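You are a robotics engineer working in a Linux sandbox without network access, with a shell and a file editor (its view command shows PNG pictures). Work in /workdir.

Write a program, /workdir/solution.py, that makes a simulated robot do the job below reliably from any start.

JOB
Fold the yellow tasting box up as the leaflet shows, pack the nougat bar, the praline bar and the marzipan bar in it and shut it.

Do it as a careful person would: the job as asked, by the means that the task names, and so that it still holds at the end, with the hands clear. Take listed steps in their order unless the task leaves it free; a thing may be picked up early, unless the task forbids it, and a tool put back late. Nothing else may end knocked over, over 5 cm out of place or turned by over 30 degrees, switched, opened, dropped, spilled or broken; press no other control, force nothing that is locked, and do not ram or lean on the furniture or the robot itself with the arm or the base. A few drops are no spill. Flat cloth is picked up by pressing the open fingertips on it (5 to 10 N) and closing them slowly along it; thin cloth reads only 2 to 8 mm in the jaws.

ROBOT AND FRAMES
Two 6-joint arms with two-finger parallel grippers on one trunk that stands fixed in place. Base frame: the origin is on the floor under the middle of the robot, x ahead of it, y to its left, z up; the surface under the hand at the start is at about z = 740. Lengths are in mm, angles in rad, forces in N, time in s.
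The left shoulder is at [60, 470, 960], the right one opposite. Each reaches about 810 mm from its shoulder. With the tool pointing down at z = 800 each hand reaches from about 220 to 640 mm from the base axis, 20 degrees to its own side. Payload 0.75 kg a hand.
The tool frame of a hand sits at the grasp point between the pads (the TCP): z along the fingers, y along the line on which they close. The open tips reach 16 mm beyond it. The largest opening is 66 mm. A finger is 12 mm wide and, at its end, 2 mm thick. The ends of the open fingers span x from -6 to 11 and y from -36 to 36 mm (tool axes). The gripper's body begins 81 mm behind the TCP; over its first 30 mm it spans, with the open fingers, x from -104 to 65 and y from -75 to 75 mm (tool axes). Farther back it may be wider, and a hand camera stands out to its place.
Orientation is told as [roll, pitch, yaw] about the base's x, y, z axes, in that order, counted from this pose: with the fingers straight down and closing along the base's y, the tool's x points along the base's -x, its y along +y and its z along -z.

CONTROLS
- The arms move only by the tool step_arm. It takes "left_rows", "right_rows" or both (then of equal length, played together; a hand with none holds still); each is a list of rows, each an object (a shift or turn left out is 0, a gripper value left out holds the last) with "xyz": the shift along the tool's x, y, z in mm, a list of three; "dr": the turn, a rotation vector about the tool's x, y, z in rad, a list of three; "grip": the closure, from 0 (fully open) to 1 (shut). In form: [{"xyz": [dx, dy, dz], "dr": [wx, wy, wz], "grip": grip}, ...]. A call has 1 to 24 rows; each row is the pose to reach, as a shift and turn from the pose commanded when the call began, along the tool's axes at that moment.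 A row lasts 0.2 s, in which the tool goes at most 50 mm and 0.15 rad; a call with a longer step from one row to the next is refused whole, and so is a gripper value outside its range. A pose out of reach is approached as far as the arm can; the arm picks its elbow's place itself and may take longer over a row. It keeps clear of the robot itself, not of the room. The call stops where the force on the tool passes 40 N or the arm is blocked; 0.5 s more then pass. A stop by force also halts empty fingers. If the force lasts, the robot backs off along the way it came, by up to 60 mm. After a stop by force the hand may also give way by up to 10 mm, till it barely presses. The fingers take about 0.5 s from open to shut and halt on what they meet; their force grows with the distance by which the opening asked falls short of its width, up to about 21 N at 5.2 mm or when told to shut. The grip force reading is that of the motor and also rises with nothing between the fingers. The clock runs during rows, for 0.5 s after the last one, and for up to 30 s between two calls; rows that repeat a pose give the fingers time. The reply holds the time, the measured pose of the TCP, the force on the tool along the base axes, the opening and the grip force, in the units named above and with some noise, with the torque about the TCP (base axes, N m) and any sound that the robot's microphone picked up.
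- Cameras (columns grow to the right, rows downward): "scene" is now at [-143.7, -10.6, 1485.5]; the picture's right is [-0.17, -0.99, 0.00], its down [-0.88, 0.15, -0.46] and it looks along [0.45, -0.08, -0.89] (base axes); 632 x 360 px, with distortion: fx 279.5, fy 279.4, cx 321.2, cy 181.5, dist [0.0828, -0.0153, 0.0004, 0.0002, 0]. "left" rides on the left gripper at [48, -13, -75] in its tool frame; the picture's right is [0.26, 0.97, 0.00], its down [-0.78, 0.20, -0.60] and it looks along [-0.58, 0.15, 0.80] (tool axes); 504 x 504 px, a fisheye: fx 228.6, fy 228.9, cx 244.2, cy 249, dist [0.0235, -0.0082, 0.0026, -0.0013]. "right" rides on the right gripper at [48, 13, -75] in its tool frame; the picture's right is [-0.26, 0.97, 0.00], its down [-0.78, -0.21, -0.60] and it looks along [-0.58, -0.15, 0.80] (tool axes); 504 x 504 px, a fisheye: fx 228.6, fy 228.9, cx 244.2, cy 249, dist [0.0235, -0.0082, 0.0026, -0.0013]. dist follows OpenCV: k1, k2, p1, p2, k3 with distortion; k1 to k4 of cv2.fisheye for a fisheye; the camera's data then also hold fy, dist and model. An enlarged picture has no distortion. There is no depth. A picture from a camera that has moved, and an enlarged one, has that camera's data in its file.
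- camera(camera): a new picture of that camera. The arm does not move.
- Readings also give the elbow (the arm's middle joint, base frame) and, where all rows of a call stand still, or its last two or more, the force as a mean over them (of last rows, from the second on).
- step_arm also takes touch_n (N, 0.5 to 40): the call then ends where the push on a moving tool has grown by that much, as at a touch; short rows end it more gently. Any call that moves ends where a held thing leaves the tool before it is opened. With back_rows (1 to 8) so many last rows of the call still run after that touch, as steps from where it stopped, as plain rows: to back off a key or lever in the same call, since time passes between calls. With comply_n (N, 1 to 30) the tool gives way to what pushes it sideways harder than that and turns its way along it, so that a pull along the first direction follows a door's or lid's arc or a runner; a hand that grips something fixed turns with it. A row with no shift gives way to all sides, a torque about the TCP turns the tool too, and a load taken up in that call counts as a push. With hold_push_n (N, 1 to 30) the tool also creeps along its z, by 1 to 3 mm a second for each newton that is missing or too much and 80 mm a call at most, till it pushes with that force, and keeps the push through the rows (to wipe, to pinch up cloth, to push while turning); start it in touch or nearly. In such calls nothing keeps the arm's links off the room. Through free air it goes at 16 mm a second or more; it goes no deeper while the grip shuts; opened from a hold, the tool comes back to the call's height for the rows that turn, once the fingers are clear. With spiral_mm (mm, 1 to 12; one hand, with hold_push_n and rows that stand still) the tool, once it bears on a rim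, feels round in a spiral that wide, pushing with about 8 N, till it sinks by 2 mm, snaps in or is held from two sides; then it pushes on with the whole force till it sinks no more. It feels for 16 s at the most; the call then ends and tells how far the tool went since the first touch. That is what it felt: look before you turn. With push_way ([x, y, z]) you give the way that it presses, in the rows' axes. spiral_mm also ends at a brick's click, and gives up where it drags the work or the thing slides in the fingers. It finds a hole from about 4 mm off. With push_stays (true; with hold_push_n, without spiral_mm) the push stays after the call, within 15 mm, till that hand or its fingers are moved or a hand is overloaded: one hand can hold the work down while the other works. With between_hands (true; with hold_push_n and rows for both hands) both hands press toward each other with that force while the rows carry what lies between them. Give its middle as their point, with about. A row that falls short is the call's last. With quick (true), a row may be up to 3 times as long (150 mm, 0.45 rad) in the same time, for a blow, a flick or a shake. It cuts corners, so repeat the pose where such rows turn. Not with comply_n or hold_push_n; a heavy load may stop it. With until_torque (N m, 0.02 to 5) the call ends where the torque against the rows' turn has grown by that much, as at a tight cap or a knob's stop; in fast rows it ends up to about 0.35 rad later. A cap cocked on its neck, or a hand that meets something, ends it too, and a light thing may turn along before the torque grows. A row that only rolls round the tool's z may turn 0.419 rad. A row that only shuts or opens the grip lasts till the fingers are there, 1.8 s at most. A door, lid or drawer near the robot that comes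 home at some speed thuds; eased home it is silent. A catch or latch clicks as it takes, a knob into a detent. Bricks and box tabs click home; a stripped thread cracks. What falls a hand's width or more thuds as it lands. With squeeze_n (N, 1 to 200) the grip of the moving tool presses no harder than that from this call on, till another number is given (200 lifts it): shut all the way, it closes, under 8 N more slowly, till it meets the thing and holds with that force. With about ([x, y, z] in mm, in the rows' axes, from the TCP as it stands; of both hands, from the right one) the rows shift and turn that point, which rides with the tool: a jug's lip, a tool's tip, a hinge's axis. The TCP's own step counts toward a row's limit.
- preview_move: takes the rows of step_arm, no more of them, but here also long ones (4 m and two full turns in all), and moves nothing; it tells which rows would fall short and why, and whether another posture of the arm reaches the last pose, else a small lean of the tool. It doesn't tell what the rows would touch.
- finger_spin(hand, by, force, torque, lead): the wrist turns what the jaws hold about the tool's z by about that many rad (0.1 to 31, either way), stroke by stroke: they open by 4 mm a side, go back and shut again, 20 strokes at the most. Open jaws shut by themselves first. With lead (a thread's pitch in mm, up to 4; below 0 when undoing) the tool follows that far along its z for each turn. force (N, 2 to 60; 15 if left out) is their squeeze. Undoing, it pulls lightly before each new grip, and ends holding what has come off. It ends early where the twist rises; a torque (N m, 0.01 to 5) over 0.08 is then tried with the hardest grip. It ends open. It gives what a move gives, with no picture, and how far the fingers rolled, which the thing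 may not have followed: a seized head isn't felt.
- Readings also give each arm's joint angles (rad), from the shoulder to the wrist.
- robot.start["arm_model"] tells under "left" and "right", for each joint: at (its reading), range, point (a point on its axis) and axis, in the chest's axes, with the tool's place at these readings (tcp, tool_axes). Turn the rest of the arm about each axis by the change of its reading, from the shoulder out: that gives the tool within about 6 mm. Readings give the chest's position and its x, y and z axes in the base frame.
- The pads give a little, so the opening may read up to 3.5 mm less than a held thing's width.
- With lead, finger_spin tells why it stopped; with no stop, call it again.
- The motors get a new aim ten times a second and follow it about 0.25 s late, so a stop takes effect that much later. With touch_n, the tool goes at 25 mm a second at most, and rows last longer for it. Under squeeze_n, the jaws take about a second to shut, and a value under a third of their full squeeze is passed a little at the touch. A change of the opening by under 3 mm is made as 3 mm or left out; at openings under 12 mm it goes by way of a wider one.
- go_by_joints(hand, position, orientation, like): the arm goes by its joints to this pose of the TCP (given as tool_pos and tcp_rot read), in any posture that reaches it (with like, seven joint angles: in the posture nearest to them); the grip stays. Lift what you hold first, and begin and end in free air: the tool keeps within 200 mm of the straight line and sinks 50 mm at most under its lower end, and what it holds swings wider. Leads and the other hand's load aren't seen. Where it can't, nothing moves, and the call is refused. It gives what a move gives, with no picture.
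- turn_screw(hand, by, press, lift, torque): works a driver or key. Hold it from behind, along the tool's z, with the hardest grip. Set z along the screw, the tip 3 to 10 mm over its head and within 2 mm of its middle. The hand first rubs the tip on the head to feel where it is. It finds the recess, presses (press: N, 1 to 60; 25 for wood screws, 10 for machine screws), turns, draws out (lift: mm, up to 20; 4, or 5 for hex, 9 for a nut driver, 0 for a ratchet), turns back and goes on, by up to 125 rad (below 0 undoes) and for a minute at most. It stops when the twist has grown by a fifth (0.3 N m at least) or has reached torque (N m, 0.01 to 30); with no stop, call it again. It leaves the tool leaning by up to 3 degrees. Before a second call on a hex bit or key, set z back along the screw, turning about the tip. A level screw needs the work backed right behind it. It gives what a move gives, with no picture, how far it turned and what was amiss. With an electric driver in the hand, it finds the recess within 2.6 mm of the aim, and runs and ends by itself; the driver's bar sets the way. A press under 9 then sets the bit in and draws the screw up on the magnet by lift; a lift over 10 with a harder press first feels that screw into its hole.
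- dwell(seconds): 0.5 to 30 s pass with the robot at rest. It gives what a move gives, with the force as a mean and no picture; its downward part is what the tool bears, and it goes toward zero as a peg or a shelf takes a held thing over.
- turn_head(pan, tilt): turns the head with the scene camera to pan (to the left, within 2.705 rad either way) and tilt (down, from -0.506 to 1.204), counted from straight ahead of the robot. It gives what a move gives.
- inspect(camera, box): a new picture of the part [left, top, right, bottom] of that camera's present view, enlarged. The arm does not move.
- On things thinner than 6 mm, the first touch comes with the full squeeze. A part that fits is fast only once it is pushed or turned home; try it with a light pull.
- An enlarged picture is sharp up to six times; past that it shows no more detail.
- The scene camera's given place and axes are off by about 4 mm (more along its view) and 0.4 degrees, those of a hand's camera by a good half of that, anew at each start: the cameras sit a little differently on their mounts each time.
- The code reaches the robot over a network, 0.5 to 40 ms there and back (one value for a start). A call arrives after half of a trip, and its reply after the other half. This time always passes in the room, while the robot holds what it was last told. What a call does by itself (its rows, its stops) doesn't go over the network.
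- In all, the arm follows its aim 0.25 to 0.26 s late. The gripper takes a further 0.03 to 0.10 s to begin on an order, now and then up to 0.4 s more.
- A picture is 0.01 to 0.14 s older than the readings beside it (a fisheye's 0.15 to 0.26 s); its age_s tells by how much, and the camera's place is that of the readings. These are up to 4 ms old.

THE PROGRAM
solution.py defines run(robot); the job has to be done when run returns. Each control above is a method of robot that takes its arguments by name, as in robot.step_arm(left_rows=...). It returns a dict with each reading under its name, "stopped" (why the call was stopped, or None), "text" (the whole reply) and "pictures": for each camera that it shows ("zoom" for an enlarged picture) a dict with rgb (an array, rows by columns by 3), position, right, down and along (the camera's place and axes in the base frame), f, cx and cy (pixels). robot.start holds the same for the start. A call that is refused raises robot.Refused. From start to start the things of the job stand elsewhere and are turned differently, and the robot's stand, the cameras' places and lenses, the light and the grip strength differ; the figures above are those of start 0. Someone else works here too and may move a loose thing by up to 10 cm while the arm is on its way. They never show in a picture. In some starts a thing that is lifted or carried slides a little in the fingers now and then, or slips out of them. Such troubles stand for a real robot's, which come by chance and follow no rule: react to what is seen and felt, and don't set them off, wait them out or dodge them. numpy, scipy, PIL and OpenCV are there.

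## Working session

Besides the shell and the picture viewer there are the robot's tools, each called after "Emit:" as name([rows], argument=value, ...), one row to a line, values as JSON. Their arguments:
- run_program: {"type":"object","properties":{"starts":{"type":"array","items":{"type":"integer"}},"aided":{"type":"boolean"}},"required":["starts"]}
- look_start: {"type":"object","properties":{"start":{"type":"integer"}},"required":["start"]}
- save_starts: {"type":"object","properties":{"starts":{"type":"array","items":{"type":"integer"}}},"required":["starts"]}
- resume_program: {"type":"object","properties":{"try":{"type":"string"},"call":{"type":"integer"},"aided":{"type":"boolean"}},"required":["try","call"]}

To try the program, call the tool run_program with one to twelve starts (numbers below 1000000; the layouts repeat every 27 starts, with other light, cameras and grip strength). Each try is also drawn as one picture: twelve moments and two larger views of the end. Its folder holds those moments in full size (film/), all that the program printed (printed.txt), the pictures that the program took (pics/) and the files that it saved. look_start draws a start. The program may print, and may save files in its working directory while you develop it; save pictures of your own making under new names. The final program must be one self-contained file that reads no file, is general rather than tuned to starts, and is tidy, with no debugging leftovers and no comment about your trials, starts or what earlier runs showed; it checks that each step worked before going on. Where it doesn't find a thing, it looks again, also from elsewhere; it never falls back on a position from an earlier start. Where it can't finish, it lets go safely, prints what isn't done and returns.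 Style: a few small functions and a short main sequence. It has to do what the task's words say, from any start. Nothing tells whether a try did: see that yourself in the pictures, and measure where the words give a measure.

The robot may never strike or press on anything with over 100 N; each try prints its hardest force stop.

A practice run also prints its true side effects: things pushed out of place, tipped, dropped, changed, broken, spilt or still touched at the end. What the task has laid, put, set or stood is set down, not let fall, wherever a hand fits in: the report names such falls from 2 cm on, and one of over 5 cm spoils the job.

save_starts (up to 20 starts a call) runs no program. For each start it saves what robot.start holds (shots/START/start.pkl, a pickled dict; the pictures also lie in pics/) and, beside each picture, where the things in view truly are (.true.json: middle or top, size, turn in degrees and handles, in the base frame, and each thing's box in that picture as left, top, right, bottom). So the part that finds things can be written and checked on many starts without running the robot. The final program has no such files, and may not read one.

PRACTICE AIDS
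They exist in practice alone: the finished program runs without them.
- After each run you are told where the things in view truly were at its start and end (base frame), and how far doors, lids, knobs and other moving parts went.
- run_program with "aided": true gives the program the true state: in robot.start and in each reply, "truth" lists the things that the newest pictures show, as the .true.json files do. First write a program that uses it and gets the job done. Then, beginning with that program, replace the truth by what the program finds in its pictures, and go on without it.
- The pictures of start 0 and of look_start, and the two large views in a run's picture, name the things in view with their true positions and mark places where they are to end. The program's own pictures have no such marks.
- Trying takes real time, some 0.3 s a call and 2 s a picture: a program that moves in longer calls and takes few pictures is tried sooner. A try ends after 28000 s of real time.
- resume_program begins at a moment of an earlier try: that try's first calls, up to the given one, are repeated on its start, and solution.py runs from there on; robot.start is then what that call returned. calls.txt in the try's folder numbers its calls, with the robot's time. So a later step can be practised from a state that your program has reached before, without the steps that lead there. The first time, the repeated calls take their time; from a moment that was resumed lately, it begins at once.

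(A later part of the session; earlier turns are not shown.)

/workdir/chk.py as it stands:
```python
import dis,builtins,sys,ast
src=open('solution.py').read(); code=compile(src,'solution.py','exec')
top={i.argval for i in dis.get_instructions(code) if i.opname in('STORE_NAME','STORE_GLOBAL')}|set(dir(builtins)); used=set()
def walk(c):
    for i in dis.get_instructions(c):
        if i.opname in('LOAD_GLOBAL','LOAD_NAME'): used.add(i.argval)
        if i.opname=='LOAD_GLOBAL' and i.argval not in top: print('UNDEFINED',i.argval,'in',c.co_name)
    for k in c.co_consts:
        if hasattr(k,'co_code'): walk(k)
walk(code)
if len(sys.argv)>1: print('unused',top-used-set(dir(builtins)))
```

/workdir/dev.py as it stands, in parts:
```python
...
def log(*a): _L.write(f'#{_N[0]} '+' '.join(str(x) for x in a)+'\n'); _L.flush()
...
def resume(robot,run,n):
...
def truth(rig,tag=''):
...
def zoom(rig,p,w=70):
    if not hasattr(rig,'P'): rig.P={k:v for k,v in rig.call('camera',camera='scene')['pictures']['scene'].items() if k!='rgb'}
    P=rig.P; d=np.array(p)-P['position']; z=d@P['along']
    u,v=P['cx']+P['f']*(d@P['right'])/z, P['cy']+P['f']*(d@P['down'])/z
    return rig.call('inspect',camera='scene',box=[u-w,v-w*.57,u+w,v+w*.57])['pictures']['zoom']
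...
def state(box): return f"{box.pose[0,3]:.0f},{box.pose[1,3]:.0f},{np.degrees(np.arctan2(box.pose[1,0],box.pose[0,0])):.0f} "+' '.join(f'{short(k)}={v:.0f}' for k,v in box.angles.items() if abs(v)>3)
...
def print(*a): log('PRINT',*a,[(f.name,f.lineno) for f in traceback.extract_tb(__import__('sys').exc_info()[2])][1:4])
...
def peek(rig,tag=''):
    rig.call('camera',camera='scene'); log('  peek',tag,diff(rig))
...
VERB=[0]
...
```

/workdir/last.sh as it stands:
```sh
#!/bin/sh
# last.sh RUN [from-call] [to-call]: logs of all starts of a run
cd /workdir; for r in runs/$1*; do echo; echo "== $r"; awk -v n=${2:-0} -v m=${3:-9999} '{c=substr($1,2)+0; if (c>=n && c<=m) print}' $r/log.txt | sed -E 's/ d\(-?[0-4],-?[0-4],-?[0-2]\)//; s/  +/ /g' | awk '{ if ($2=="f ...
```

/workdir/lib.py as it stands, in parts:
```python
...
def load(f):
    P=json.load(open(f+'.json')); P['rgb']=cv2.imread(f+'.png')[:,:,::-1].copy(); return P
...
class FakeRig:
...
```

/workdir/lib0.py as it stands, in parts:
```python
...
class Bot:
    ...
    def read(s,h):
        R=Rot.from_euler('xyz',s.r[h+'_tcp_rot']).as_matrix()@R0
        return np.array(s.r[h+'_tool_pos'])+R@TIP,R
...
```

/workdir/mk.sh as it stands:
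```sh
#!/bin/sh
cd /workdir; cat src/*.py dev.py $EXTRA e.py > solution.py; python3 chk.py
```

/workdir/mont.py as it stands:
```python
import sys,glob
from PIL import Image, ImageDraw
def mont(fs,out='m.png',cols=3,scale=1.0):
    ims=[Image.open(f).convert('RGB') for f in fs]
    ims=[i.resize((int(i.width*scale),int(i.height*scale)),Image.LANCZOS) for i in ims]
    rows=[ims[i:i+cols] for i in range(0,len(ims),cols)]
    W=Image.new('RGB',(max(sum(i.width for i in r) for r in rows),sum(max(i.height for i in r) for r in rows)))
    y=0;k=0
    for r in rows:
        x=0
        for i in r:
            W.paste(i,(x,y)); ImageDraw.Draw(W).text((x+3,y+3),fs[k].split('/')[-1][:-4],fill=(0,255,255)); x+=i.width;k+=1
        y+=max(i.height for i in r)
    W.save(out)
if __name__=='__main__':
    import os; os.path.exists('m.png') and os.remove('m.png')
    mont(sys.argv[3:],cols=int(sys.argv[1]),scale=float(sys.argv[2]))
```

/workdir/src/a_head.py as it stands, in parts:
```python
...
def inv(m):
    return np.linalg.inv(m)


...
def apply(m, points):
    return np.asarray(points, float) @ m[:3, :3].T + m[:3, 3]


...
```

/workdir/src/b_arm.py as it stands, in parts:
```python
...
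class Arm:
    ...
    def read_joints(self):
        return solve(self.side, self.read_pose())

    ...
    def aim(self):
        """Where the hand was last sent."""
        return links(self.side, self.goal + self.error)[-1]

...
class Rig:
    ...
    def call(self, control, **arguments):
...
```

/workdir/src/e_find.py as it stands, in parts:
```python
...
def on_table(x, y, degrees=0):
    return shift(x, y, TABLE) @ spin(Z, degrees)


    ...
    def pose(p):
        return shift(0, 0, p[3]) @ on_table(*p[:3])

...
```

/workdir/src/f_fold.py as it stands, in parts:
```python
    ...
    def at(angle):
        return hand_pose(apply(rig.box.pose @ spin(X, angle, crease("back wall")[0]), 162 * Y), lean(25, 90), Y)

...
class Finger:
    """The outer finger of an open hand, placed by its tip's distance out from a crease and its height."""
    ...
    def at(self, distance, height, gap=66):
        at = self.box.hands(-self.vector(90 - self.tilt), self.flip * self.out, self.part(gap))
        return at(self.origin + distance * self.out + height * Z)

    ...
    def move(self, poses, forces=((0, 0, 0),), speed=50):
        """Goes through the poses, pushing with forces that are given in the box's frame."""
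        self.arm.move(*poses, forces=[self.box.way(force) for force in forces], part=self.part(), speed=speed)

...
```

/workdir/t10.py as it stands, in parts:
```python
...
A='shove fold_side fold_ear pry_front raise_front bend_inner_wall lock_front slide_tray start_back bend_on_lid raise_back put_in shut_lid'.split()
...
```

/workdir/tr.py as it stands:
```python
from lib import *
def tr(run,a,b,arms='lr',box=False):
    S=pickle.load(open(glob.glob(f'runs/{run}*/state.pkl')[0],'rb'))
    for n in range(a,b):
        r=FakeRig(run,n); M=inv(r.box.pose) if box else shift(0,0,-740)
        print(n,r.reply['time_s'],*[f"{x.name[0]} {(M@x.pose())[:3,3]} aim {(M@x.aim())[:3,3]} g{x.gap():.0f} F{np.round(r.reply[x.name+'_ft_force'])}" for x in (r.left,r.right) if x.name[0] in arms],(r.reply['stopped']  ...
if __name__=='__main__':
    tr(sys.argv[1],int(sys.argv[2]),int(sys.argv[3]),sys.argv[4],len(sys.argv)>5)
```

```bash
cd /workdir; W=500 ./last.sh 093_start13 100 195; python3 tr.py 093_start13 106 120 lr; echo; python3 tr.py 093_start7 99 112 lr; echo;  python3 tr.py 093_start4 108 122 lr
```

```text
== runs/093_start13
 | survey 0.02 381,4,-92 d(-6,-6,-0)
#104 bar nougat [ 384. -408.] nou(388,-400,750,-141) pra(542,-318,750,-65) mar(591,279,750,-104)
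#106 MARK after 1 lay_out t 120.1 real 163
#106 fold_side right | look l [-1,-2,0] 0.01 381,4,-92 d(-7,-5,-0) | held (-103, 0) [-103,2,4] | look r [0,0,0] 0.01 381,4,-93 d(-8,-6,0) (46,3)/(43,1)
#115 PRINT fold_side: a move fell short: stopped in row 5 (right hand): the force on the tool passed its limit at 41 N (the readings are from after the stop); the commanded pose is now the measured one [('fold_side', 994), ('pry', 955), ('_fmove', 1620)] | survey 0.02 380,5,-93 d(-5,-6,-0)
#126 fold_side right | look l [0,-1,0] 0.01 380,5,-93 d(-7,-5,0) | held (-103, 0) [-103,-2,5] | look r [0,0,0] 0.01 380,5,-93 d(-8,-6,0) (45,4)/(43,1)
#135 PRINT fold_side: a move fell short: stopped in row 5 (right hand): the force on the tool passed its limit at 40 N (the readings are from after the stop); the commanded pose is now the measured one [('fold_side', 994), ('pry', 955), ('_fmove', 1620)] | survey 0.02 379,6,-93 d(-5,-6,-0)
#146 fold_side right | look l [1,0,-1] 0.01 379,6,-93 d(-6,-5,-0) | held (-103, 0) [-104,0,4] | look r [0,1,0] 0.01 380,5,-93 d(-7,-5,-0) (44,3)/(44,1)
#155 PRINT fold_side: a move fell short: stopped in row 5 (right hand): the force on the tool passed its limit at 40 N (the readings are from after the stop); the commanded pose is now the measured one [('fold_side', 994), ('pry', 955), ('_fmove', 1620)] | survey 0.02 379,6,-93 d(-6,-6,-1)
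#166 fold_side right | look l [0,0,0] 0.01 379,6,-93 d(-6,-5,-0) | held (-103, 0) [-102,0,4] | look r [1,-1,0] 0.01 378,7,-94 d(-7,-6,-0) (45,3)/(43,1) (38,3)/(37,-3) (34,4)/(37,5) (26,56)/(28,56) (55,55)/(55,55) (50,10)/(50,10)
#182 PRINT fold_side: a move fell short: stopped in row 4 (right hand): the force on the tool passed its limit at 47 N (the readings are from after the stop); the commanded pose is now the measured one [('fold_side', 998), ('slide_under', 948), ('_fmove', 1620)] | survey 0.02 373,14,-96 d(-5,-6,-0) LS=15/0
#193 EXC [('experiment', 1649), ('steps', 1602), ('fold_sides', 1418), ('fold', 1380), ('persist', 1375)] Trouble('fold_side has failed four times')
106 120.1 l [300.4 399.5 243.2] aim [300. 400. 240.] g0 F[ 1. -1. -6.] r [ 299.6 -398.4  244.6] aim [ 300. -400.  240.] g0 F[ 0.  1. -5.] 
107 123.1 l [382.1 100.4  63.6] aim [379.5 100.6  65. ] g0 F[-8.  7.  2.] r [ 299.4 -399.2  245.1] aim [ 300. -400.  240.] g0 F[ 2.  1. -5.] 
108 123.1 l [381.6  98.7  64. ] aim [379.   99.   65.3] g0 F[-8.  7.  2.] r [ 299.4 -399.2  245.1] aim [ 300. -400.  240.] g0 F[ 2.  1. -5.] 
109 124.8 l [380.4 100.8   5.1] aim [378.4 102.    2. ] g0 F[-5.  4.  8.] r [ 299.4 -399.2  245.1] aim [ 300. -400.  240.] g0 F[ 2.  2. -5.] 
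110 125.7 l [380.3 101.9   4.4] aim [378.4 102.    2. ] g0 F[-1. -4. 21.] r [ 299.4 -399.2  245.1] aim [ 300. -400.  240.] g0 F[ 1.  1. -5.] 
111 128.2 l [380.3 102.    4.4] aim [378.4 102.    2. ] g0 F[-1. -5. 20.] r [ 368.1 -102.2   64.7] aim [ 371.  -100.5   65.4] g66 F[-6. -6.  3.] 
112 129.5 l [380.3 102.    4.4] aim [378.4 102.    2. ] g0 F[-0. -4. 19.] r [369.1 -99.6  21.5] aim [371.1 -97.5  23.4] g66 F[-6. -7.  4.] 
113 129.5 l [380.3 102.    4.4] aim [378.4 102.    2. ] g0 F[-0. -4. 19.] r [369.5 -99.8  21.4] aim [371.6 -97.7  23.3] g66 F[-6. -7.  4.] 
114 130.6 l [380.4 102.2   4.3] aim [378.4 102.    2. ] g0 F[-1. -3. 18.] r [369.7 -96.7  13.3] aim [369.7 -94.6  11.4] g66 F[ -9. -14.  13.] 
115 132.0 l [380.2 102.3   5.1] aim [378.4 102.    2. ] g0 F[0. 1. 4.] r [371.5 -94.2  13.6] aim [369.9 -88.1   7.4] g66 F[3. 3. 5.] stopped in row 5 (right hand):
116 132.7 l [380.3 102.2   5.1] aim [380.2 102.3   5.1] g0 F[-0.  2.  5.] r [371.4 -94.3  13.6] aim [371.5 -94.2  13.6] g66 F[6. 5. 3.] 
117 133.9 l [380.3 102.2   5.1] aim [380.2 102.3   5.1] g0 F[0. 1. 4.] r [371.4 -94.3  13.6] aim [371.5 -94.2  13.6] g66 F[5. 7. 3.] 
118 134.6 l [380.3 102.2   5.1] aim [380.2 102.3   5.1] g0 F[-1.  1.  4.] r [371.2 -94.4  13.6] aim [371.4 -94.3  13.6] g66 F[5. 6. 4.] 
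119 135.7 l [380.3 102.2   5.1] aim [380.2 102.3   5.1] g0 F[0. 0. 4.] r [371.2 -94.3  13.6] aim [371.4 -94.3  13.6] g66 F[5. 5. 3.] 

99 116.4 l [299.9 400.2 244.6] aim [300. 400. 240.] g0 F[ 8. -2.  1.] r [ 300.5 -398.1  244.2] aim [ 300. -400.  240.] g0 F[ 1.  2. -5.] 
100 119.6 l [366.1  98.   64.9] aim [366.5  98.3  65. ] g0 F[-4.  8.  4.] r [ 300.  -399.8  244.7] aim [ 300. -400.  240.] g0 F[ 1.  2. -6.] 
101 119.6 l [367.1  98.3  65.6] aim [367.5  98.6  65.7] g0 F[-4.  8.  4.] r [ 300.  -399.8  244.7] aim [ 300. -400.  240.] g0 F[ 1.  2. -6.] 
102 121.2 l [371.2  97.5   5.1] aim [369.6  98.7   2. ] g0 F[-8.  6.  8.] r [ 300.  -399.8  244.7] aim [ 300. -400.  240.] g0 F[ 2.  2. -6.] 
103 122.1 l [371.4  98.    4.9] aim [369.6  98.7   2. ] g0 F[ 3. -8. 20.] r [ 300.  -399.8  244.7] aim [ 300. -400.  240.] g0 F[ 1.  2. -4.] 
104 124.6 l [371.4  98.1   4.9] aim [369.6  98.7   2. ] g0 F[ 3. -8. 19.] r [ 377.4 -104.8   63.5] aim [ 376.9 -103.8   65.4] g66 F[-7. -8.  2.] 
105 126.0 l [371.4  98.1   4.9] aim [369.6  98.7   2. ] g0 F[ 2. -7. 20.] r [377.6 -99.   21.7] aim [ 376.8 -100.8   23.4] g66 F[-4. -3.  4.] 
106 126.0 l [371.4  98.1   4.9] aim [369.6  98.7   2. ] g0 F[ 2. -7. 20.] r [ 376.4 -100.4   21.6] aim [ 375.6 -102.1   23.3] g66 F[-4. -3.  4.] 
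107 127.0 l [371.5  98.2   4.9] aim [369.6  98.7   2. ] g0 F[ 3. -8. 18.] r [380.5 -95.6  12.3] aim [381.2 -96.2  11.4] g66 F[-13. -11.   8.] 
108 128.7 l [371.4  98.1   4.9] aim [369.6  98.7   2. ] g0 F[ 1. -0.  5.] r [381.8 -91.1  12.8] aim [380.8 -89.8   7.4] g66 F[4. 6. 2.] stopped in row 5 (right hand):
109 129.4 l [371.4  98.    4.9] aim [371.4  98.1   4.9] g0 F[ 0. -0.  4.] r [381.8 -91.2  12.8] aim [381.8 -91.1  12.8] g66 F[4. 5. 2.] 
110 130.5 l [371.4  98.    4.9] aim [371.4  98.1   4.9] g0 F[1. 0. 4.] r [381.8 -91.2  12.8] aim [381.8 -91.1  12.8] g66 F[5. 6. 3.] 
111 131.2 l [371.4  98.    4.9] aim [371.4  98.1   4.9] g0 F[0. 0. 4.] r [381.8 -91.1  12.8] aim [381.8 -91.2  12.8] g66 F[4. 6. 1.] 

108 120.5 l [301.2 399.8 242.3] aim [300. 400. 240.] g0 F[ 1. -2. -6.] r [ 298.9 -398.7  242.6] aim [ 300. -400.  240.] g0 F[ 2.  2. -6.] 
109 123.5 l [368.3 105.9  65. ] aim [367.7 106.   65. ] g0 F[-7.  8.  4.] r [ 298.5 -400.   243.3] aim [ 300. -400.  240.] g0 F[ 2.  2. -7.] 
110 123.5 l [367.9 107.3  65.8] aim [367.3 107.4  65.8] g0 F[-7.  8.  4.] r [ 298.5 -400.   243.3] aim [ 300. -400.  240.] g0 F[ 2.  2. -7.] 
111 125.1 l [369.6 103.2   5.9] aim [369.5 104.8   2. ] g0 F[-6.  7. 10.] r [ 298.5 -400.   243.3] aim [ 300. -400.  240.] g0 F[ 1.  1. -7.] 
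112 126.0 l [369.6 103.5   6. ] aim [369.5 104.8   2. ] g0 F[ 4. -7. 24.] r [ 298.5 -400.   243.2] aim [ 300. -400.  240.] g0 F[ 1.  1. -6.] 
113 128.6 l [369.7 103.6   6. ] aim [369.5 104.8   2. ] g0 F[ 3. -8. 24.] r [375.6 -99.4  62.5] aim [377.9 -97.7  65.4] g66 F[-8. -6.  4.] 
114 129.9 l [369.7 103.6   6. ] aim [369.5 104.8   2. ] g0 F[ 4. -7. 24.] r [376.2 -94.9  20.8] aim [377.8 -94.7  23.4] g66 F[-4. -5.  4.] 
115 129.9 l [369.7 103.6   6. ] aim [369.5 104.8   2. ] g0 F[ 4. -7. 24.] r [375.1 -93.1  20.9] aim [376.7 -93.   23.4] g66 F[-4. -5.  4.] 
116 130.9 l [369.7 103.6   6. ] aim [369.5 104.8   2. ] g0 F[ 3. -8. 23.] r [376.2 -91.9  13.1] aim [376.7 -92.9  11.4] g66 F[-0. -4. 10.] 
117 132.4 l [369.8 104.    5.8] aim [369.5 104.8   2. ] g0 F[ 4. -5. 24.] r [377.6 -85.4  13.3] aim [376.4 -86.4   7.4] g66 F[-10. -24.  20.] 
118 134.6 l [369.6 104.5   5.5] aim [369.5 104.8   2. ] g0 F[ 2. -4. 26.] r [376.3 -84.8  14.3] aim [376.4 -86.4  15.4] g66 F[ 8. -6. -7.] 
119 139.9 l [369.8 105.5   5.7] aim [369.5 104.8   2. ] g0 F[ 4. -4. 23.] r [374.3 -52.8 123.1] aim [376.1 -77.7  66.2] g66 F[ 6. -7. 10.] 
120 141.4 l [369.8 105.6   5.7] aim [369.5 104.8   2. ] g0 F[ 2. -4. 25.] r [375.1 -76.8  67.4] aim [376.1 -77.7  66.2] g66 F[  2. -11.   9.] 
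121 142.8 l [369.7 105.4   5.8] aim [369.5 104.8   2. ] g0 F[ 4. -4. 25.] r [ 378.2 -104.    63.7] aim [ 377.1 -104.4   65.4] g66 F[10.  9. -4.] 
```

```bash
cd /workdir; cat t19.py; python3 t19.py 093; python3 t19.py 091
```

```text
import glob,re,sys,numpy as np
for d in sorted(glob.glob(f'runs/{sys.argv[1]}*')):
    o=[]
    for l in open(d+'/log.txt').read().split('after 4')[0].split('\n'):
        if 'MARK' in l: o.append('|')
        m=re.search(r'survey \S+ (\d+),(-?\d+),(-?\d+)',l)
        if m:
            x,y,a=map(int,m.groups()); r=np.radians(a); o.append(f'{x-50*np.sin(r):.0f},{y+50*np.cos(r):.0f},{a}')
    print(d[5:],*o)
093_start11 456,87,4 |
093_start12 418,93,147 | 432,5,147 438,3,-101 440,-3,-97 438,-4,-94 434,-3,-94 432,0,-92
093_start13 411,-96,165 | 433,-4,164 424,4,-141 438,-1,-97 435,-1,-94 431,2,-92 | 430,2,-93 429,3,-93 429,3,-93 423,9,-96
093_start4 472,-5,7 | 432,2,-82 431,9,-83 428,4,-86 425,2,-88 | 425,8,-88 427,6,-89 | 427,6,-89 427,6,-89 427,8,-89 428,11,-88 | 468,-2,-89 469,-11,-86 471,-9,-86 466,-4,-90 466,-6,-90 467,-7,-90
093_start7 466,151,15 | 429,6,17 424,-0,-87 | 425,-0,-87 424,-0,-88 424,3,-89 425,2,-89 | 427,2,-88 427,2,-88 427,2,-89 427,4,-89 | 465,1,-90 472,5,-89 475,10,-85 502,22,-78 467,1,-90 466,10,-91 |
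093_start8 511,119,-33 | 437,9,-34 437,7,-79 435,18,-82 429,12,-83 428,10,-85 427,8,-86 | 429,11,-88 428,9,-87 | 427,7,-86 428,7,-86 426,8,-87 426,9,-87 | 469,4,-90 469,5,-90 469,8,-89
091_start0 464,3,-165 | 461,-5,-98 448,1,-91 | 447,10,-93 449,8,-93 | 450,9,-92 453,10,-92 452,10,-93 451,10,-94 | 481,5,-90 483,9,-87 482,18,-87 |
091_start10 425,-4,-10 | 459,6,-79 447,3,-89 | 449,7,-89 453,6,-89 | 452,5,-88 452,4,-87 452,5,-88 452,5,-88 | 478,5,-89 480,9,-86 476,18,-86 |
091_start4 472,-5,7 | 467,6,-79 452,5,-87 | 453,9,-88 455,7,-88 | 454,7,-87 454,7,-87 454,6,-88 455,6,-88 | 481,7,-89 482,11,-87 482,13,-87 |
091_start7 466,151,15 | 451,4,18 455,-3,-38 459,-0,-82 450,5,-89 | 450,6,-89 450,4,-90 449,4,-91 449,4,-91
091_start8 511,119,-33 | 458,10,-33 468,9,-78 456,10,-87 | 454,20,-89 455,18,-89 | 456,17,-89 455,16,-89 454,20,-90 452,21,-91 | 483,15,-88 484,21,-85 482,29,-86 |
091_start9 439,-118,-88 | 447,-18,-90 445,-3,-90 | 446,0,-90 448,-4,-91 | 446,-6,-88 446,-8,-88 445,-7,-89 445,-6,-89 | 479,3,-90 482,7,-86 479,12,-86 |
```

```bash
cd /workdir; for r in runs/090* runs/091* runs/093*; do echo -n "$r: "; awk '$2=="fold_side"{p=1; printf " ||"} $2=="survey"{p=0} p&&$2=="f"{printf " %s/%s",$3,$5} $2=="MARK"&&/fold_sides/{exit}' $r/log.txt | sed -E 's/ \([0-9-]+,[0-9]{2}\)\/\([0-9-]+,[0-9]{2}\)//g'; echo; done; python3 tr.py 093_start13 179 184 r
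```

```text
runs/090_start0:  || (42,3)/(44,1) (37,2)/(37,-3) (35,3)/(37,5) (52,8)/(50,10) (34,5)/(24,2) || (31,4)/(24,2)
runs/090_start1:  || (44,3)/(43,1) (34,3)/(37,-3) (33,4)/(37,5) (28,5)/(24,2) || (30,2)/(24,2)
runs/090_start2:  || (44,2)/(44,1) (36,2)/(37,-3) (35,3)/(37,5) (30,3)/(24,2) || (32,5)/(24,2)
runs/090_start3:  || (44,2)/(44,1) (36,2)/(37,-3) (35,3)/(37,5) (52,9)/(50,10) (30,2)/(24,2) || (25,2)/(24,2)
runs/090_start5:  || (44,3)/(44,1) (35,3)/(37,-3) (34,4)/(37,5) (29,3)/(24,2) || (31,3)/(24,2)
runs/090_start6:  || (42,1)/(43,1) (37,0)/(37,-3) (35,2)/(37,5) (51,7)/(50,10) (32,2)/(24,2) || (33,3)/(24,2)
runs/091_start0:  || (43,3)/(43,1) (36,3)/(37,-3) (34,3)/(37,5) (51,7)/(50,10) (32,5)/(24,2) (27,9)/(23,15) || (31,4)/(24,2)
runs/091_start10:  || (45,1)/(44,1) (36,1)/(37,-3) (35,2)/(37,5) (50,9)/(50,10) (29,2)/(24,2) || (29,2)/(24,2)
runs/091_start4:  || (43,2)/(44,1) (36,2)/(37,-3) (35,3)/(37,5) (52,8)/(50,10) (32,3)/(24,2) || (29,4)/(24,2)
runs/091_start7:  || || (45,8)/(44,1) || || (46,8)/(44,1)
runs/091_start8:  || (49,4)/(44,1) (37,4)/(37,-3) (33,4)/(37,5) (51,9)/(50,10) (30,3)/(24,2) || (25,1)/(24,2)
runs/091_start9:  || (45,1)/(43,1) (37,1)/(37,-3) (35,2)/(37,5) (53,9)/(50,10) (28,3)/(24,2) || (29,4)/(24,2)
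runs/093_start11: 
runs/093_start12: 
runs/093_start13:  || (46,3)/(43,1) || (45,4)/(43,1) || (44,3)/(44,1) || (45,3)/(43,1) (38,3)/(37,-3) (34,4)/(37,5)
runs/093_start4:  || (43,3)/(44,1) (36,2)/(37,-3) (35,4)/(37,5) (52,9)/(50,10) (30,4)/(24,2) || (27,3)/(24,2)
runs/093_start7:  || (43,2)/(44,1) || (46,2)/(43,1) || (44,3)/(43,1) (36,3)/(37,-3) (33,3)/(37,5) (51,9)/(50,10) (28,1)/(24,2) || (25,3)/(24,2)
runs/093_start8:  || (44,2)/(43,1) (38,2)/(37,-3) (34,4)/(37,5) (51,9)/(50,10) (29,2)/(24,2) || (27,3)/(24,2)
179 211.0 r [ 365.1 -104.    64.9] aim [ 364.1 -103.6   65.4] g66 F[ 7.  8. -3.] 
180 213.6 r [ 364.3 -113.4   80.6] aim [ 363.4 -113.    79.9] g66 F[ 8.  5. -6.] 
181 214.7 r [ 363.5 -108.2   34.6] aim [ 363.8 -108.    34.9] g66 F[-5. -4.  5.] 
182 216.1 r [371.6 -96.9  29.1] aim [365.7 -82.1  26.9] g65 F[7. 5. 1.] stopped in row 4 (right hand):
183 216.8 r [370.9 -97.8  29.4] aim [371.6 -96.9  29.1] g65 F[ 5.  7. -2.] 
```

```bash
cd /workdir; cat > t20.py <<'E'
import sys,glob,pickle,numpy as np,re
AB='put_aside fold_side fold_ear raise_front bend_inner_wall lock_front slide bend_on_lid raise_back put_in shut_lid'.split()
TH=float(sys.argv[1])
for d in sorted(sum([glob.glob(f'runs/{r}*') for r in sys.argv[2:]],[])):
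    S=pickle.load(open(d+'/state.pkl','rb')); A=[(0,'start')]
    for l in open(d+'/log.txt'):
        w=l.split()
        if len(w)>1 and w[1] in AB: A.append((int(w[0][1:]),w[1]))
    o=[]; prev={}
    for n in sorted(k for k in S if k>0):
        r=S[n][2]
        for h in 'left','right':
            f=np.linalg.norm(r[h+'_ft_force'])
            a=[x for x in A if x[0]<n][-1]
            if f>TH and f>prev.get(h,0)+2: o.append(f'{a[1].split("_")[-1]}+{n-a[0]}{h[0]}:{f:.0f}')
            prev[h]=f
    fr=S[max(S)][1]
    print(d[5:],[np.round((a['friction'][0]-a['friction'][1])[[1,2,4]]*1e3).astype(int).tolist() for a in fr],*o)
E
python3 t20.py 30 090 091 093
```

```text
090_start0 [[34, 16, 10], [37, 12, 11]] start+31r:31 side+16r:30 ear+22l:30 ear+24l:34 front+4l:33 wall+4l:31 front+16l:30
090_start1 [[40, 13, 12], [39, 11, 12]] ear+22l:31 ear+27r:30 lid+10r:31
090_start2 [[42, 9, 13], [39, 12, 12]] aside+23l:30 side+22l:30 ear+21l:30 ear+28l:30 ear+43l:30 front+12l:32 front+16l:32
090_start3 [[40, 12, 10], [37, 11, 11]] side+9r:31 ear+24l:32 ear+41l:31
090_start5 [[37, 16, 8], [37, 14, 6]] start+44l:31 start+58l:30 side+9r:30 side+22l:30 side+35l:30 ear+4l:31 ear+20l:30 ear+21l:33 ear+28l:32 ear+37l:31 wall+10l:30
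090_start6 [[39, 13, 8], [42, 8, 15]] aside+42l:31 side+9r:32 side+22l:32 side+39l:32 ear+37l:31 front+13r:37 lid+11l:31
091_start0 [[37, 10, 14], [37, 13, 11]] side+9r:32
091_start10 [[40, 14, 8], [39, 14, 7]] side+9r:32 ear+4r:31 wall+4l:31
091_start4 [[38, 15, 9], [42, 8, 12]] slide+10l:31 slide+9l:32 ear+11r:30 ear+9l:30 front+4l:32
091_start7 [[35, 15, 7], [36, 13, 7]] slide+5r:33 slide+10r:33 slide+5r:32 side+8r:39 side+8r:40
091_start8 [[35, 13, 11], [38, 10, 13]]
091_start9 [[36, 19, 8], [43, 12, 9]] side+9r:30 wall+4l:33 front+5l:31 front+14r:38
093_start11 [[41, 8, 13], [37, 12, 10]]
093_start12 [[39, 11, 9], [40, 10, 12]]
093_start13 [[37, 17, 8], [37, 12, 11]]
093_start4 [[39, 14, 10], [42, 10, 7]] slide+10l:35 slide+10r:31 side+9r:33 side+23l:30
093_start7 [[37, 12, 8], [38, 11, 10]] side+4r:30
093_start8 [[36, 15, 8], [40, 11, 12]] side+9r:31
```

```bash
cd /workdir; cat > e.py <<'E'
def experiment(robot):
    VERB[0]=1; rig=resume(robot,'093_start13',181); peek(rig); truth(rig)
    zoom(rig,[380,-60,745],50); rig.call('camera',camera='right')
    f=Finger(rig.right,'right side')
    for d in 48,44,40,36,32:
        f.move([f.at(d,2)]); log(rig.reply['right_ft_force']); rig.call('camera',camera='right'); truth(rig)
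E
./mk.sh; head -c 600 runs/093_start13/calls.txt; sed -n 180,184p runs/093_start13/calls.txt | cut -c1-200
```

```text
1 0.9 s step_arm
2 3.1 s step_arm
3 3.8 s go_by_joints
4 4.5 s go_by_joints
5 7.1 s step_arm
6 8.2 s step_arm
7 9.5 s step_arm
8 10.8 s step_arm
9 12.3 s step_arm
10 13.6 s step_arm
11 14.9 s step_arm
12 16.3 s step_arm
13 16.3 s camera
14 16.3 s camera
15 17.2 s step_arm
16 19.7 s step_arm
17 20.9 s turn_head
18 20.9 s camera
19 21.0 s inspect
20 21.9 s inspect
21 22.0 s inspect
22 22.2 s inspect
23 22.3 s inspect
24 25.3 s step_arm
25 25.3 s camera
26 27.5 s step_arm
27 27.6 s camera
28 29.3 s step_arm
29 31.4 s step_arm
30 32.4 s step_arm
31 33.1 s step_arm
32 33.8 s step_arm
33 34.5 s step180 213.6 s step_arm
181 214.7 s step_arm
182 216.1 s step_arm
183 216.8 s step_arm
184 217.9 s step_arm
```

Emit:
resume_program(try="093_start13", call=181, aided=true)

```text
start 13: the program ran to its end; ended at 216 s after 5 calls; force stops 4, the hardest at 49 N; side effects: tasting left side is still touched; picture: runs/094_start13/film.png
truly, at the start (base frame, mm): yellow tasting box middle [424.0, -48.0, 741.0], turned 165.0 degrees; nougat bar middle [388.0, -400.0, 750.0], turned -141.0 degrees; yellow tasting box inside top [423.0, -50.0, 743.0], turned 165.0 degrees; praline bar middle [542.0, -318.0, 750.0], turned -65.0 degrees; marzipan bar middle [591.0, 279.0, 750.0], turned -104.0 degrees; yellow tasting box right front ear middle [348.0, 55.0, 741.0], turned to -0.0 degrees (shut 90.0, open 0.0); yellow tasting box inner wall middle [455.0, 71.0, 741.0], turned to 0.0 degrees (shut 90.0, open 0.0); yellow tasting box wall top middle [450.0, 50.0, 741.0], turned to -0.0 degrees (shut 90.0, open 0.0); yellow tasting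 box front wall middle [444.0, 29.0, 741.0], turned to -0.0 degrees (shut 90.0, open 0.0); yellow tasting box right side middle [327.0, -23.0, 741.0], turned to 0.0 degrees (shut 90.0, open 0.0); yellow tasting box lid flap middle [366.0, -267.0, 741.0], turned to 0.0 degrees (shut 90.0, open 0.0); yellow tasting box right back ear middle [307.0, -100.0, 741.0], turned to 0.0 degrees (shut 90.0, open 0.0); yellow tasting box lid middle [384.0, -199.0, 741.0], turned to -0.0 degrees (shut 90.0, open 0.0); yellow tasting box right lid wing middle [296.0, -178.0, 741.0], turned to 0.0 degrees (shut 90.0, open 0.0); yellow tasting box left front ear middle [541.0, 5.0, 741.0], turned to 0.0 degrees (shut 90.0, open 0.0); yellow tasting box back wall middle [403.0, -126.0, 741.0], turned to -0.0 degrees (shut 90.0, open 0.0)
truly, at the end (base frame, mm): yellow tasting box middle [375.0, 13.0, 758.0], turned -96.0 degrees; nougat bar middle [388.0, -400.0, 750.0], turned -141.0 degrees; yellow tasting box inside top [377.0, 13.0, 760.0], turned -96.0 degrees; praline bar middle [542.0, -318.0, 750.0], turned -65.0 degrees; marzipan bar middle [591.0, 279.0, 750.0], turned -104.0 degrees; yellow tasting box left side middle [385.0, 111.0, 741.0], turned to 11.8 degrees (shut 90.0, open 0.0); yellow tasting box right side middle [366.0, -85.0, 779.0], turned to 1.4 degrees (shut 90.0, open 0.0); yellow tasting box right back ear middle [445.0, -92.0, 779.0], turned to 0.1 degrees (shut 90.0, open 0.0); yellow tasting box left back ear middle [464.0, 102.0, 742.0], turned to 0.6 degrees (shut 90.0, open 0.0); yellow tasting box left front ear middle [304.0, 118.0, 742.0], turned to 0.3 degrees (shut 90.0, open 0.0); yellow tasting box right front ear middle [285.0, -77.0,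 779.0], turned to 0.1 degrees (shut 90.0, open 0.0); yellow tasting box back wall middle [455.0, 5.0, 759.0], turned to 2.1 degrees (shut 90.0, open 0.0); yellow tasting box front wall middle [295.0, 21.0, 759.0], turned to 2.3 degrees (shut 90.0, open 0.0); yellow tasting box wall top middle [274.0, 23.0, 760.0], turned to 0.2 degrees (shut 90.0, open 0.0); yellow tasting box right lid wing middle [523.0, -90.0, 782.0], turned to 0.1 degrees (shut 90.0, open 0.0); yellow tasting box left lid wing middle [541.0, 87.0, 745.0], turned to 2.3 degrees (shut 90.0, open 0.0)
truly, parts that move: yellow tasting box right front ear turns from 90 (shut) to 0 (open) degrees: -0 at the start, -0 to 0.1 on the way, 0.1 at the end; yellow tasting box inner wall turns from 90 (shut) to 0 (open) degrees: 0 at the start, 0 to 0 on the way, -0 at the end; yellow tasting box wall top turns from 90 (shut) to 0 (open) degrees: -0 at the start, -0 to 0.2 on the way, 0.2 at the end; yellow tasting box front wall turns from 90 (shut) to 0 (open) degrees: -0 at the start, -0 to 2.8 on the way, 2.3 at the end; yellow tasting box right side turns from 90 (shut) to 0 (open) degrees: 0 at the start, 0 to 6.8 on the way, 1.4 at the end; yellow tasting box lid flap turns from 90 (shut) to 0 (open) degrees: 0 at the start, 0 to 0.1 on the way, 0.1 at the end; yellow tasting box right back ear turns from 90 (shut) to 0 (open) degrees: 0 at the start, 0 to 0.1 on the way, 0.1 at the end; yellow tasting box lid turns from 90 (shut) to 0 (open) degrees: -0 at the start, -0.1 to 0.1 on the way, 0 at the end
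```

```bash
cd /workdir; cat runs/094_start13/log.txt | cut -c1-400; ls runs/094_start13/pics; python3 tr.py 094_start13 184 187 lr; python3 mont.py 2 1 $(ls runs/094_start13/pics/*.png | tail -2)
```

```text
#182   peek  375,13,-96 tilt12 d(-4,-12,2) LS=12/0
#182   TRUE  375,13,-96 tilt 12 LS=12 BW=2 FW=2 LLW=2
#186 EXC [('experiment', 1653), ('_fmove', 1620), ('move', 939), ('move', 248), ('_p', 1646), ('play', 345)] Trouble('a move fell short: stopped in row 2 (right hand): the force on the tool passed its limit at 49 N (the readings are from after the stop); the commanded pose is now the measured one')
212_scene.json
212_scene.png
213_scene.json
213_scene.png
214_zoom.json
214_zoom.png
215_right.json
215_right.png
184 214.7 l [378.9 106.8   4.2] aim [378.9 103.5   2. ] g0 F[ 4. -5. 20.] r [ 363.5 -108.2   34.6] aim [ 363.8 -108.    34.9] g66 F[-5. -4.  5.] 
185 214.7 l [378.9 106.8   4.2] aim [378.9 103.5   2. ] g0 F[ 4. -5. 20.] r [ 363.5 -108.2   34.6] aim [ 363.8 -108.    34.9] g66 F[-5. -4.  5.] 
186 215.7 l [379.2 107.3   4.5] aim [378.9 103.5   2. ] g0 F[-1.  3.  7.] r [ 366.  -107.1   29.9] aim [ 363.9 -106.    26.9] g66 F[ 1. -3.  6.] stopped in row 2 (right hand):
```

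View /workdir/m.png

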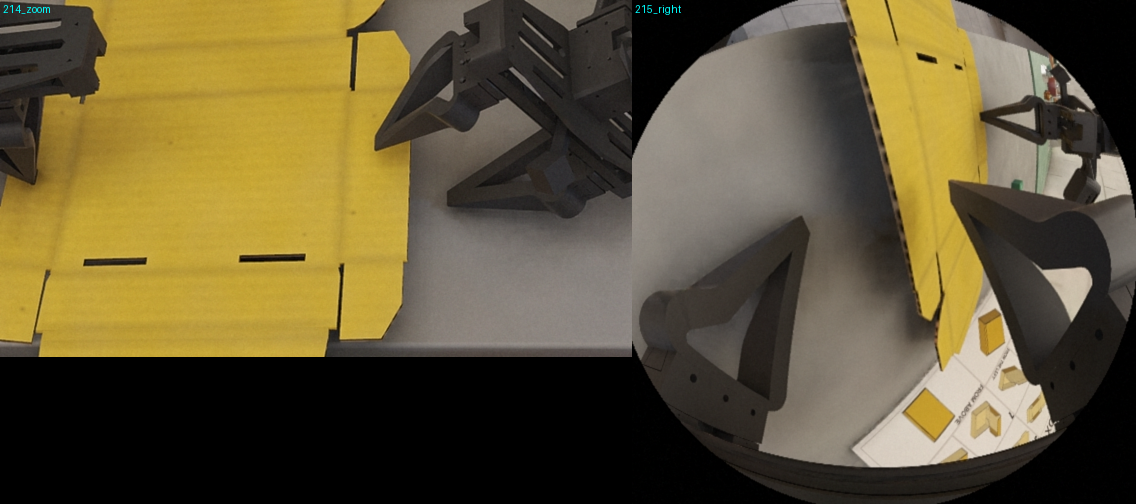

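```bash
cd /workdir; cat > t21.py <<'E'
from lib import *
import re
for run in sys.argv[1:]:
  for d in sorted(glob.glob(f'runs/{run}*')):
    L=open(d+'/log.txt').read().split('after 1')[0].split('\n'); name=d[5:]
    sv=[(int(l.split()[0][1:]),list(map(int,m.groups()))) for l in L for m in [re.search(r'survey .*? (\d+),(-?\d+),(-?\d+) ',l)] if m]
    for l in L:
        if l.endswith('slide'):
            n=int(l.split()[0][1:]); a=[s for s in sv if s[0]<=n][-1]; b=[s for s in sv if s[0]>n][0]
            A,B=on_table(*a[1]),on_table(*b[1]); o=[]
            r0,r1=FakeRig(name,n+5),FakeRig(name,n+10)
            for x,y in (r0.left,r1.left),(r0.right,r1.right):
                p,q=x.pose()[:3,3],y.pose()[:3,3]
                o.append(f'{x.name[0]} lag0 {(p-x.aim()[:3,3])[:2].round()} lag1 {(q-y.aim()[:3,3])[:2].round()} slip {(q-apply(B@inv(A),p))[:2].round()}')
            print(name[4:],n,a[1],b[1],*o)
E
python3 t21.py 093_start12 093_start8 093_start4 091_start8 091_start9 | sed 's/\. */ /g; s/  */ /g'
```

```text
start12 23 [445, 135, 147] [459, 47, 147] l lag0 [-2 2 ] lag1 [2 4 ] slip [-2 -0 ] r lag0 [-2 -3 ] lag1 [ 3 -6 ] slip [-2 -9 ]
start12 36 [459, 47, 147] [424, 63, -164] l lag0 [2 1 ] lag1 [-7 0 ] slip [-68 -31 ] r lag0 [-0 -2 ] lag1 [ 3 -6 ] slip [12 0 ]
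start12 51 [424, 63, -164] [388, 41, -118] l lag0 [-2 -1 ] lag1 [-7 0 ] slip [-60 -28 ] r lag0 [-1 -1 ] lag1 [ 3 -5 ] slip [ 9 -0 ]
start12 66 [388, 41, -118] [389, 13, -101] l lag0 [-2 4 ] lag1 [1 4 ] slip [-27 -14 ] r lag0 [-0 -0 ] lag1 [ 3 -8 ] slip [ 0 -2 ]
start12 79 [389, 13, -101] [390, 3, -97] l lag0 [-0 2 ] lag1 [1 4 ] slip [-20 -1 ] r lag0 [-0 -2 ] lag1 [ 3 -6 ] slip [-1 -0 ]
start12 92 [390, 3, -97] [388, -1, -94] l lag0 [0 2 ] lag1 [-2 4 ] slip [-17 3 ] r lag0 [-0 -1 ] lag1 [ 3 -5 ] slip [-3 -2 ]
start12 105 [388, -1, -94] [384, 0, -94] l lag0 [-2 3 ] lag1 [-2 1 ] slip [-11 -2 ] r lag0 [0 0 ] lag1 [ 1 -2 ] slip [ 2 -2 ]
start12 118 [384, 0, -94] [382, 2, -92] l lag0 [2 1 ] lag1 [-3 2 ] slip [-10 1 ] r lag0 [-1 -3 ] lag1 [ 0 -1 ] slip [2 3 ]
start8 74 [484, 77, -33] [409, -32, -34] l lag0 [-3 4 ] lag1 [-10 -0 ] slip [-19 -9 ] r lag0 [-1 -3 ] lag1 [ 2 -4 ] slip [ -7 -15 ]
start8 87 [409, -32, -34] [385, -12, -74] l lag0 [-2 1 ] lag1 [4 9 ] slip [8 1 ] r lag0 [ 0 -3 ] lag1 [-5 1 ] slip [-46 15 ]
start8 102 [385, -12, -74] [388, -3, -79] l lag0 [-1 1 ] lag1 [1 5 ] slip [-2 1 ] r lag0 [ 1 -2 ] lag1 [ 3 -3 ] slip [-24 10 ]
start8 115 [388, -3, -79] [385, 11, -82] l lag0 [-1 1 ] lag1 [3 9 ] slip [-0 3 ] r lag0 [-0 -3 ] lag1 [ 0 -1 ] slip [-19 -1 ]
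start8 128 [385, 11, -82] [379, 6, -83] l lag0 [-0 1 ] lag1 [-2 1 ] slip [-2 1 ] r lag0 [ 1 -1 ] lag1 [-1 -1 ] slip [-14 3 ]
start8 141 [379, 6, -83] [378, 6, -85] l lag0 [-0 1 ] lag1 [-0 2 ] slip [0 2 ] r lag0 [ 1 -1 ] lag1 [-0 -0 ] slip [-9 1 ]
start8 154 [378, 6, -85] [377, 5, -86] l lag0 [-0 2 ] lag1 [0 2 ] slip [1 4 ] r lag0 [ 0 -1 ] lag1 [-1 -0 ] slip [-8 2 ]
start4 23 [478, -55, 7] [398, -51, -40] l lag0 [-0 0 ] lag1 [6 7 ] slip [16 10 ] r lag0 [ 1 -1 ] lag1 [-0 -2 ] slip [-43 38 ]
start4 38 [398, -51, -40] [381, -17, -73] l lag0 [-1 1 ] lag1 [5 7 ] slip [6 3 ] r lag0 [ 1 -2 ] lag1 [ 1 -3 ] slip [-38 27 ]
start4 53 [381, -17, -73] [382, -5, -82] l lag0 [-2 2 ] lag1 [2 5 ] slip [-2 2 ] r lag0 [ 1 -1 ] lag1 [ 3 -5 ] slip [-18 7 ]
start4 66 [382, -5, -82] [381, 3, -83] l lag0 [-2 -0 ] lag1 [2 8 ] slip [-1 4 ] r lag0 [-1 1 ] lag1 [-1 -2 ] slip [-16 -1 ]
start4 79 [381, 3, -83] [378, 1, -86] l lag0 [-1 2 ] lag1 [2 6 ] slip [-1 2 ] r lag0 [ 0 -1 ] lag1 [-1 -1 ] slip [-11 0 ]
start4 92 [378, 1, -86] [375, 0, -88] l lag0 [-1 2 ] lag1 [1 3 ] slip [0 3 ] r lag0 [-1 0 ] lag1 [-1 -3 ] slip [-6 -2 ]
start8 73 [484, 77, -33] [431, -32, -33] l lag0 [-3 4 ] lag1 [-6 2 ] slip [-11 -7 ] r lag0 [-0 -2 ] lag1 [ 4 -5 ] slip [ -6 -18 ]
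start8 86 [431, -32, -33] [419, -1, -78] l lag0 [-2 3 ] lag1 [ 8 16 ] slip [ 6 -2 ] r lag0 [ 1 -2 ] lag1 [ 2 -1 ] slip [-33 12 ]
start8 99 [419, -1, -78] [406, 7, -87] l lag0 [-1 3 ] lag1 [ 5 11 ] slip [5 5 ] r lag0 [ 0 -1 ] lag1 [ 4 -2 ] slip [-1 -4 ]
start9 21 [389, -120, -88] [397, -18, -90] l lag0 [ 2 -1 ] lag1 [6 6 ] slip [-2 20 ] r lag0 [-1 1 ] lag1 [-2 -3 ] slip [-1 7 ]
start9 34 [397, -18, -90] [395, -3, -90] l lag0 [ 0 -0 ] lag1 [2 1 ] slip [-0 4 ] r lag0 [-2 -2 ] lag1 [-1 -5 ] slip [-1 0 ]
```

```bash
cd /workdir; python3 tr.py 093_start12 41 48 lr;  python3 tr.py 093_start12 84 90 lr; python3 - <<'E'
from lib import *
for n in range(84,90):
    r=FakeRig('093_start12',n); a=r.left
    print(n,(a.goal*1e3).round(),'lead',(a.lead*1e3).round(),'str',(a.strain*1e3).round(),'cmd-q',((a.goal+a.lead+a.strain-a.read_joints())*1e3).round())
print(a.friction*1e3)
E
```

```text
41 46.2 l [478.7 129.3   4.2] aim [476.6 128.3   2. ] g0 F[ 15. -13.  15.] r [ 335.4 -113.5    6. ] aim [ 335.8 -111.1    2. ] g0 F[ 5.  4. 23.] 
42 47.1 l [456.9 130.5   4.5] aim [458.5 127.5   2. ] g0 F[13. -4.  7.] r [ 315.1 -116.7    6.4] aim [ 317.4 -114.7    2. ] g0 F[11.  6.  5.] 
43 48.4 l [419.5 140.5   4.5] aim [420.7 136.8   2. ] g0 F[14. -6.  4.] r [ 354.7 -139.8    5.9] aim [ 353.  -135.2    2. ] g0 F[-13.  -2.  21.] 
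44 49.5 l [379.1 137.4   4.5] aim [381.9 135.2   2. ] g0 F[13. -4.  4.] r [ 394.9 -149.9    5.9] aim [ 393.  -144.9    2. ] g0 F[-15.  -2.  22.] 
45 50.7 l [340.5 123.2   4.5] aim [345.1 122.7   2. ] g0 F[11. -4.  3.] r [ 434.4 -148.7    5.7] aim [ 434.1 -143.     2. ] g0 F[-16.  -5.  24.] 
46 52.0 l [306.4 100.6   4.3] aim [313.2 100.5   2. ] g0 F[11. -4.  2.] r [ 476.5 -135.3    6.1] aim [ 473.1 -129.7    2. ] g0 F[-17.  -7.  23.] 
47 53.5 l [313.6 101.8  91.4] aim [313.2 100.5  90. ] g0 F[-0.  2. -6.] r [ 471.6 -132.6   86.2] aim [ 473.1 -129.7   90. ] g0 F[ 0. -1. -7.] 
84 100.9 l [347.8  83.5   4.8] aim [347.9  82.    2. ] g0 F[ 6. -7. 15.] r [380.8 -59.9   4.8] aim [381.  -57.6   2. ] g0 F[ 3.  5. 22.] 
85 101.6 l [335.9  86.    5.5] aim [337.3  82.3   2. ] g0 F[11. -3.  5.] r [372.7 -59.7   5.3] aim [370.7 -56.9   2. ] g0 F[12.  2. 10.] 
86 102.4 l [323.3  76.2   5.6] aim [333.3  78.3   2. ] g0 F[-4.  6.  4.] r [378.2 -65.    5.3] aim [373.6 -59.1   2. ] g0 F[-5.  2.  6.] 
87 103.3 l [323.7  75.2   4.9] aim [329.6  74.    2. ] g0 F[-3. 12. 18.] r [381.5 -67.3   5. ] aim [376.5 -61.2   2. ] g0 F[-10.  -3.  16.] 
88 104.0 l [323.8  74.    4.8] aim [326.1  69.6   2. ] g0 F[-6. 16. 24.] r [382.8 -68.6   4.9] aim [379.6 -63.2   2. ] g0 F[-10.  -3.  20.] 
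89 104.8 l [323.5  69.4   4.8] aim [322.7  65.    2. ] g0 F[-4. 18. 24.] r [386.  -70.6   4.8] aim [382.7 -65.    2. ] g0 F[-13.  -5.  22.] 
84 [ 782.  636. 1792.  623.  494.  301.] lead [-2. -4.  2. -3.  2. -3.] str [  0.  20.  12. -43.   6.  -1.] cmd-q [ -5.  26.  14.  -8.   2. -14.]
85 [ 800.  620. 1826.  639.  472.  298.] lead [  3. -43.   2.   3.  -7.  -3.] str [ 19.  21.  15. -36.  18.  -1.] cmd-q [22. -9. 13.  4. -6. -0.]
86 [ 814.  621. 1824.  634.  468.  315.] lead [  3. -43.  -9.   3.  -7.   3.] str [ 20.  20.  12. -26.  12.  -1.] cmd-q [ 3. -8. -6.  3. -8.  4.]
87 [ 828.  623. 1821.  628.  464.  333.] lead [  3. -15.  -9.  -3.  -7.   3.] str [ 20.  20.  12. -25.  12.  -1.] cmd-q [12. 19. -7.  2. -4. -1.]
88 [ 841.  625. 1816.  622.  461.  352.] lead [ 3. -4. -9. -3. -7.  3.] str [ 20.  20.  12. -24.  11.  -1.] cmd-q [21. 31. -9.  9. -4. -6.]
89 [ 854.  628. 1810.  614.  459.  372.] lead [ 3. -4. -9. -3. -7.  3.] str [ 19.  20.  12. -24.  11.  -1.] cmd-q [24. 28. -3. 15. -4. -9.]
[[  3.   -3.6   1.6   3.    2.3   3. ]
 [ -3.  -42.7  -9.4  -3.   -6.7  -3. ]]
```

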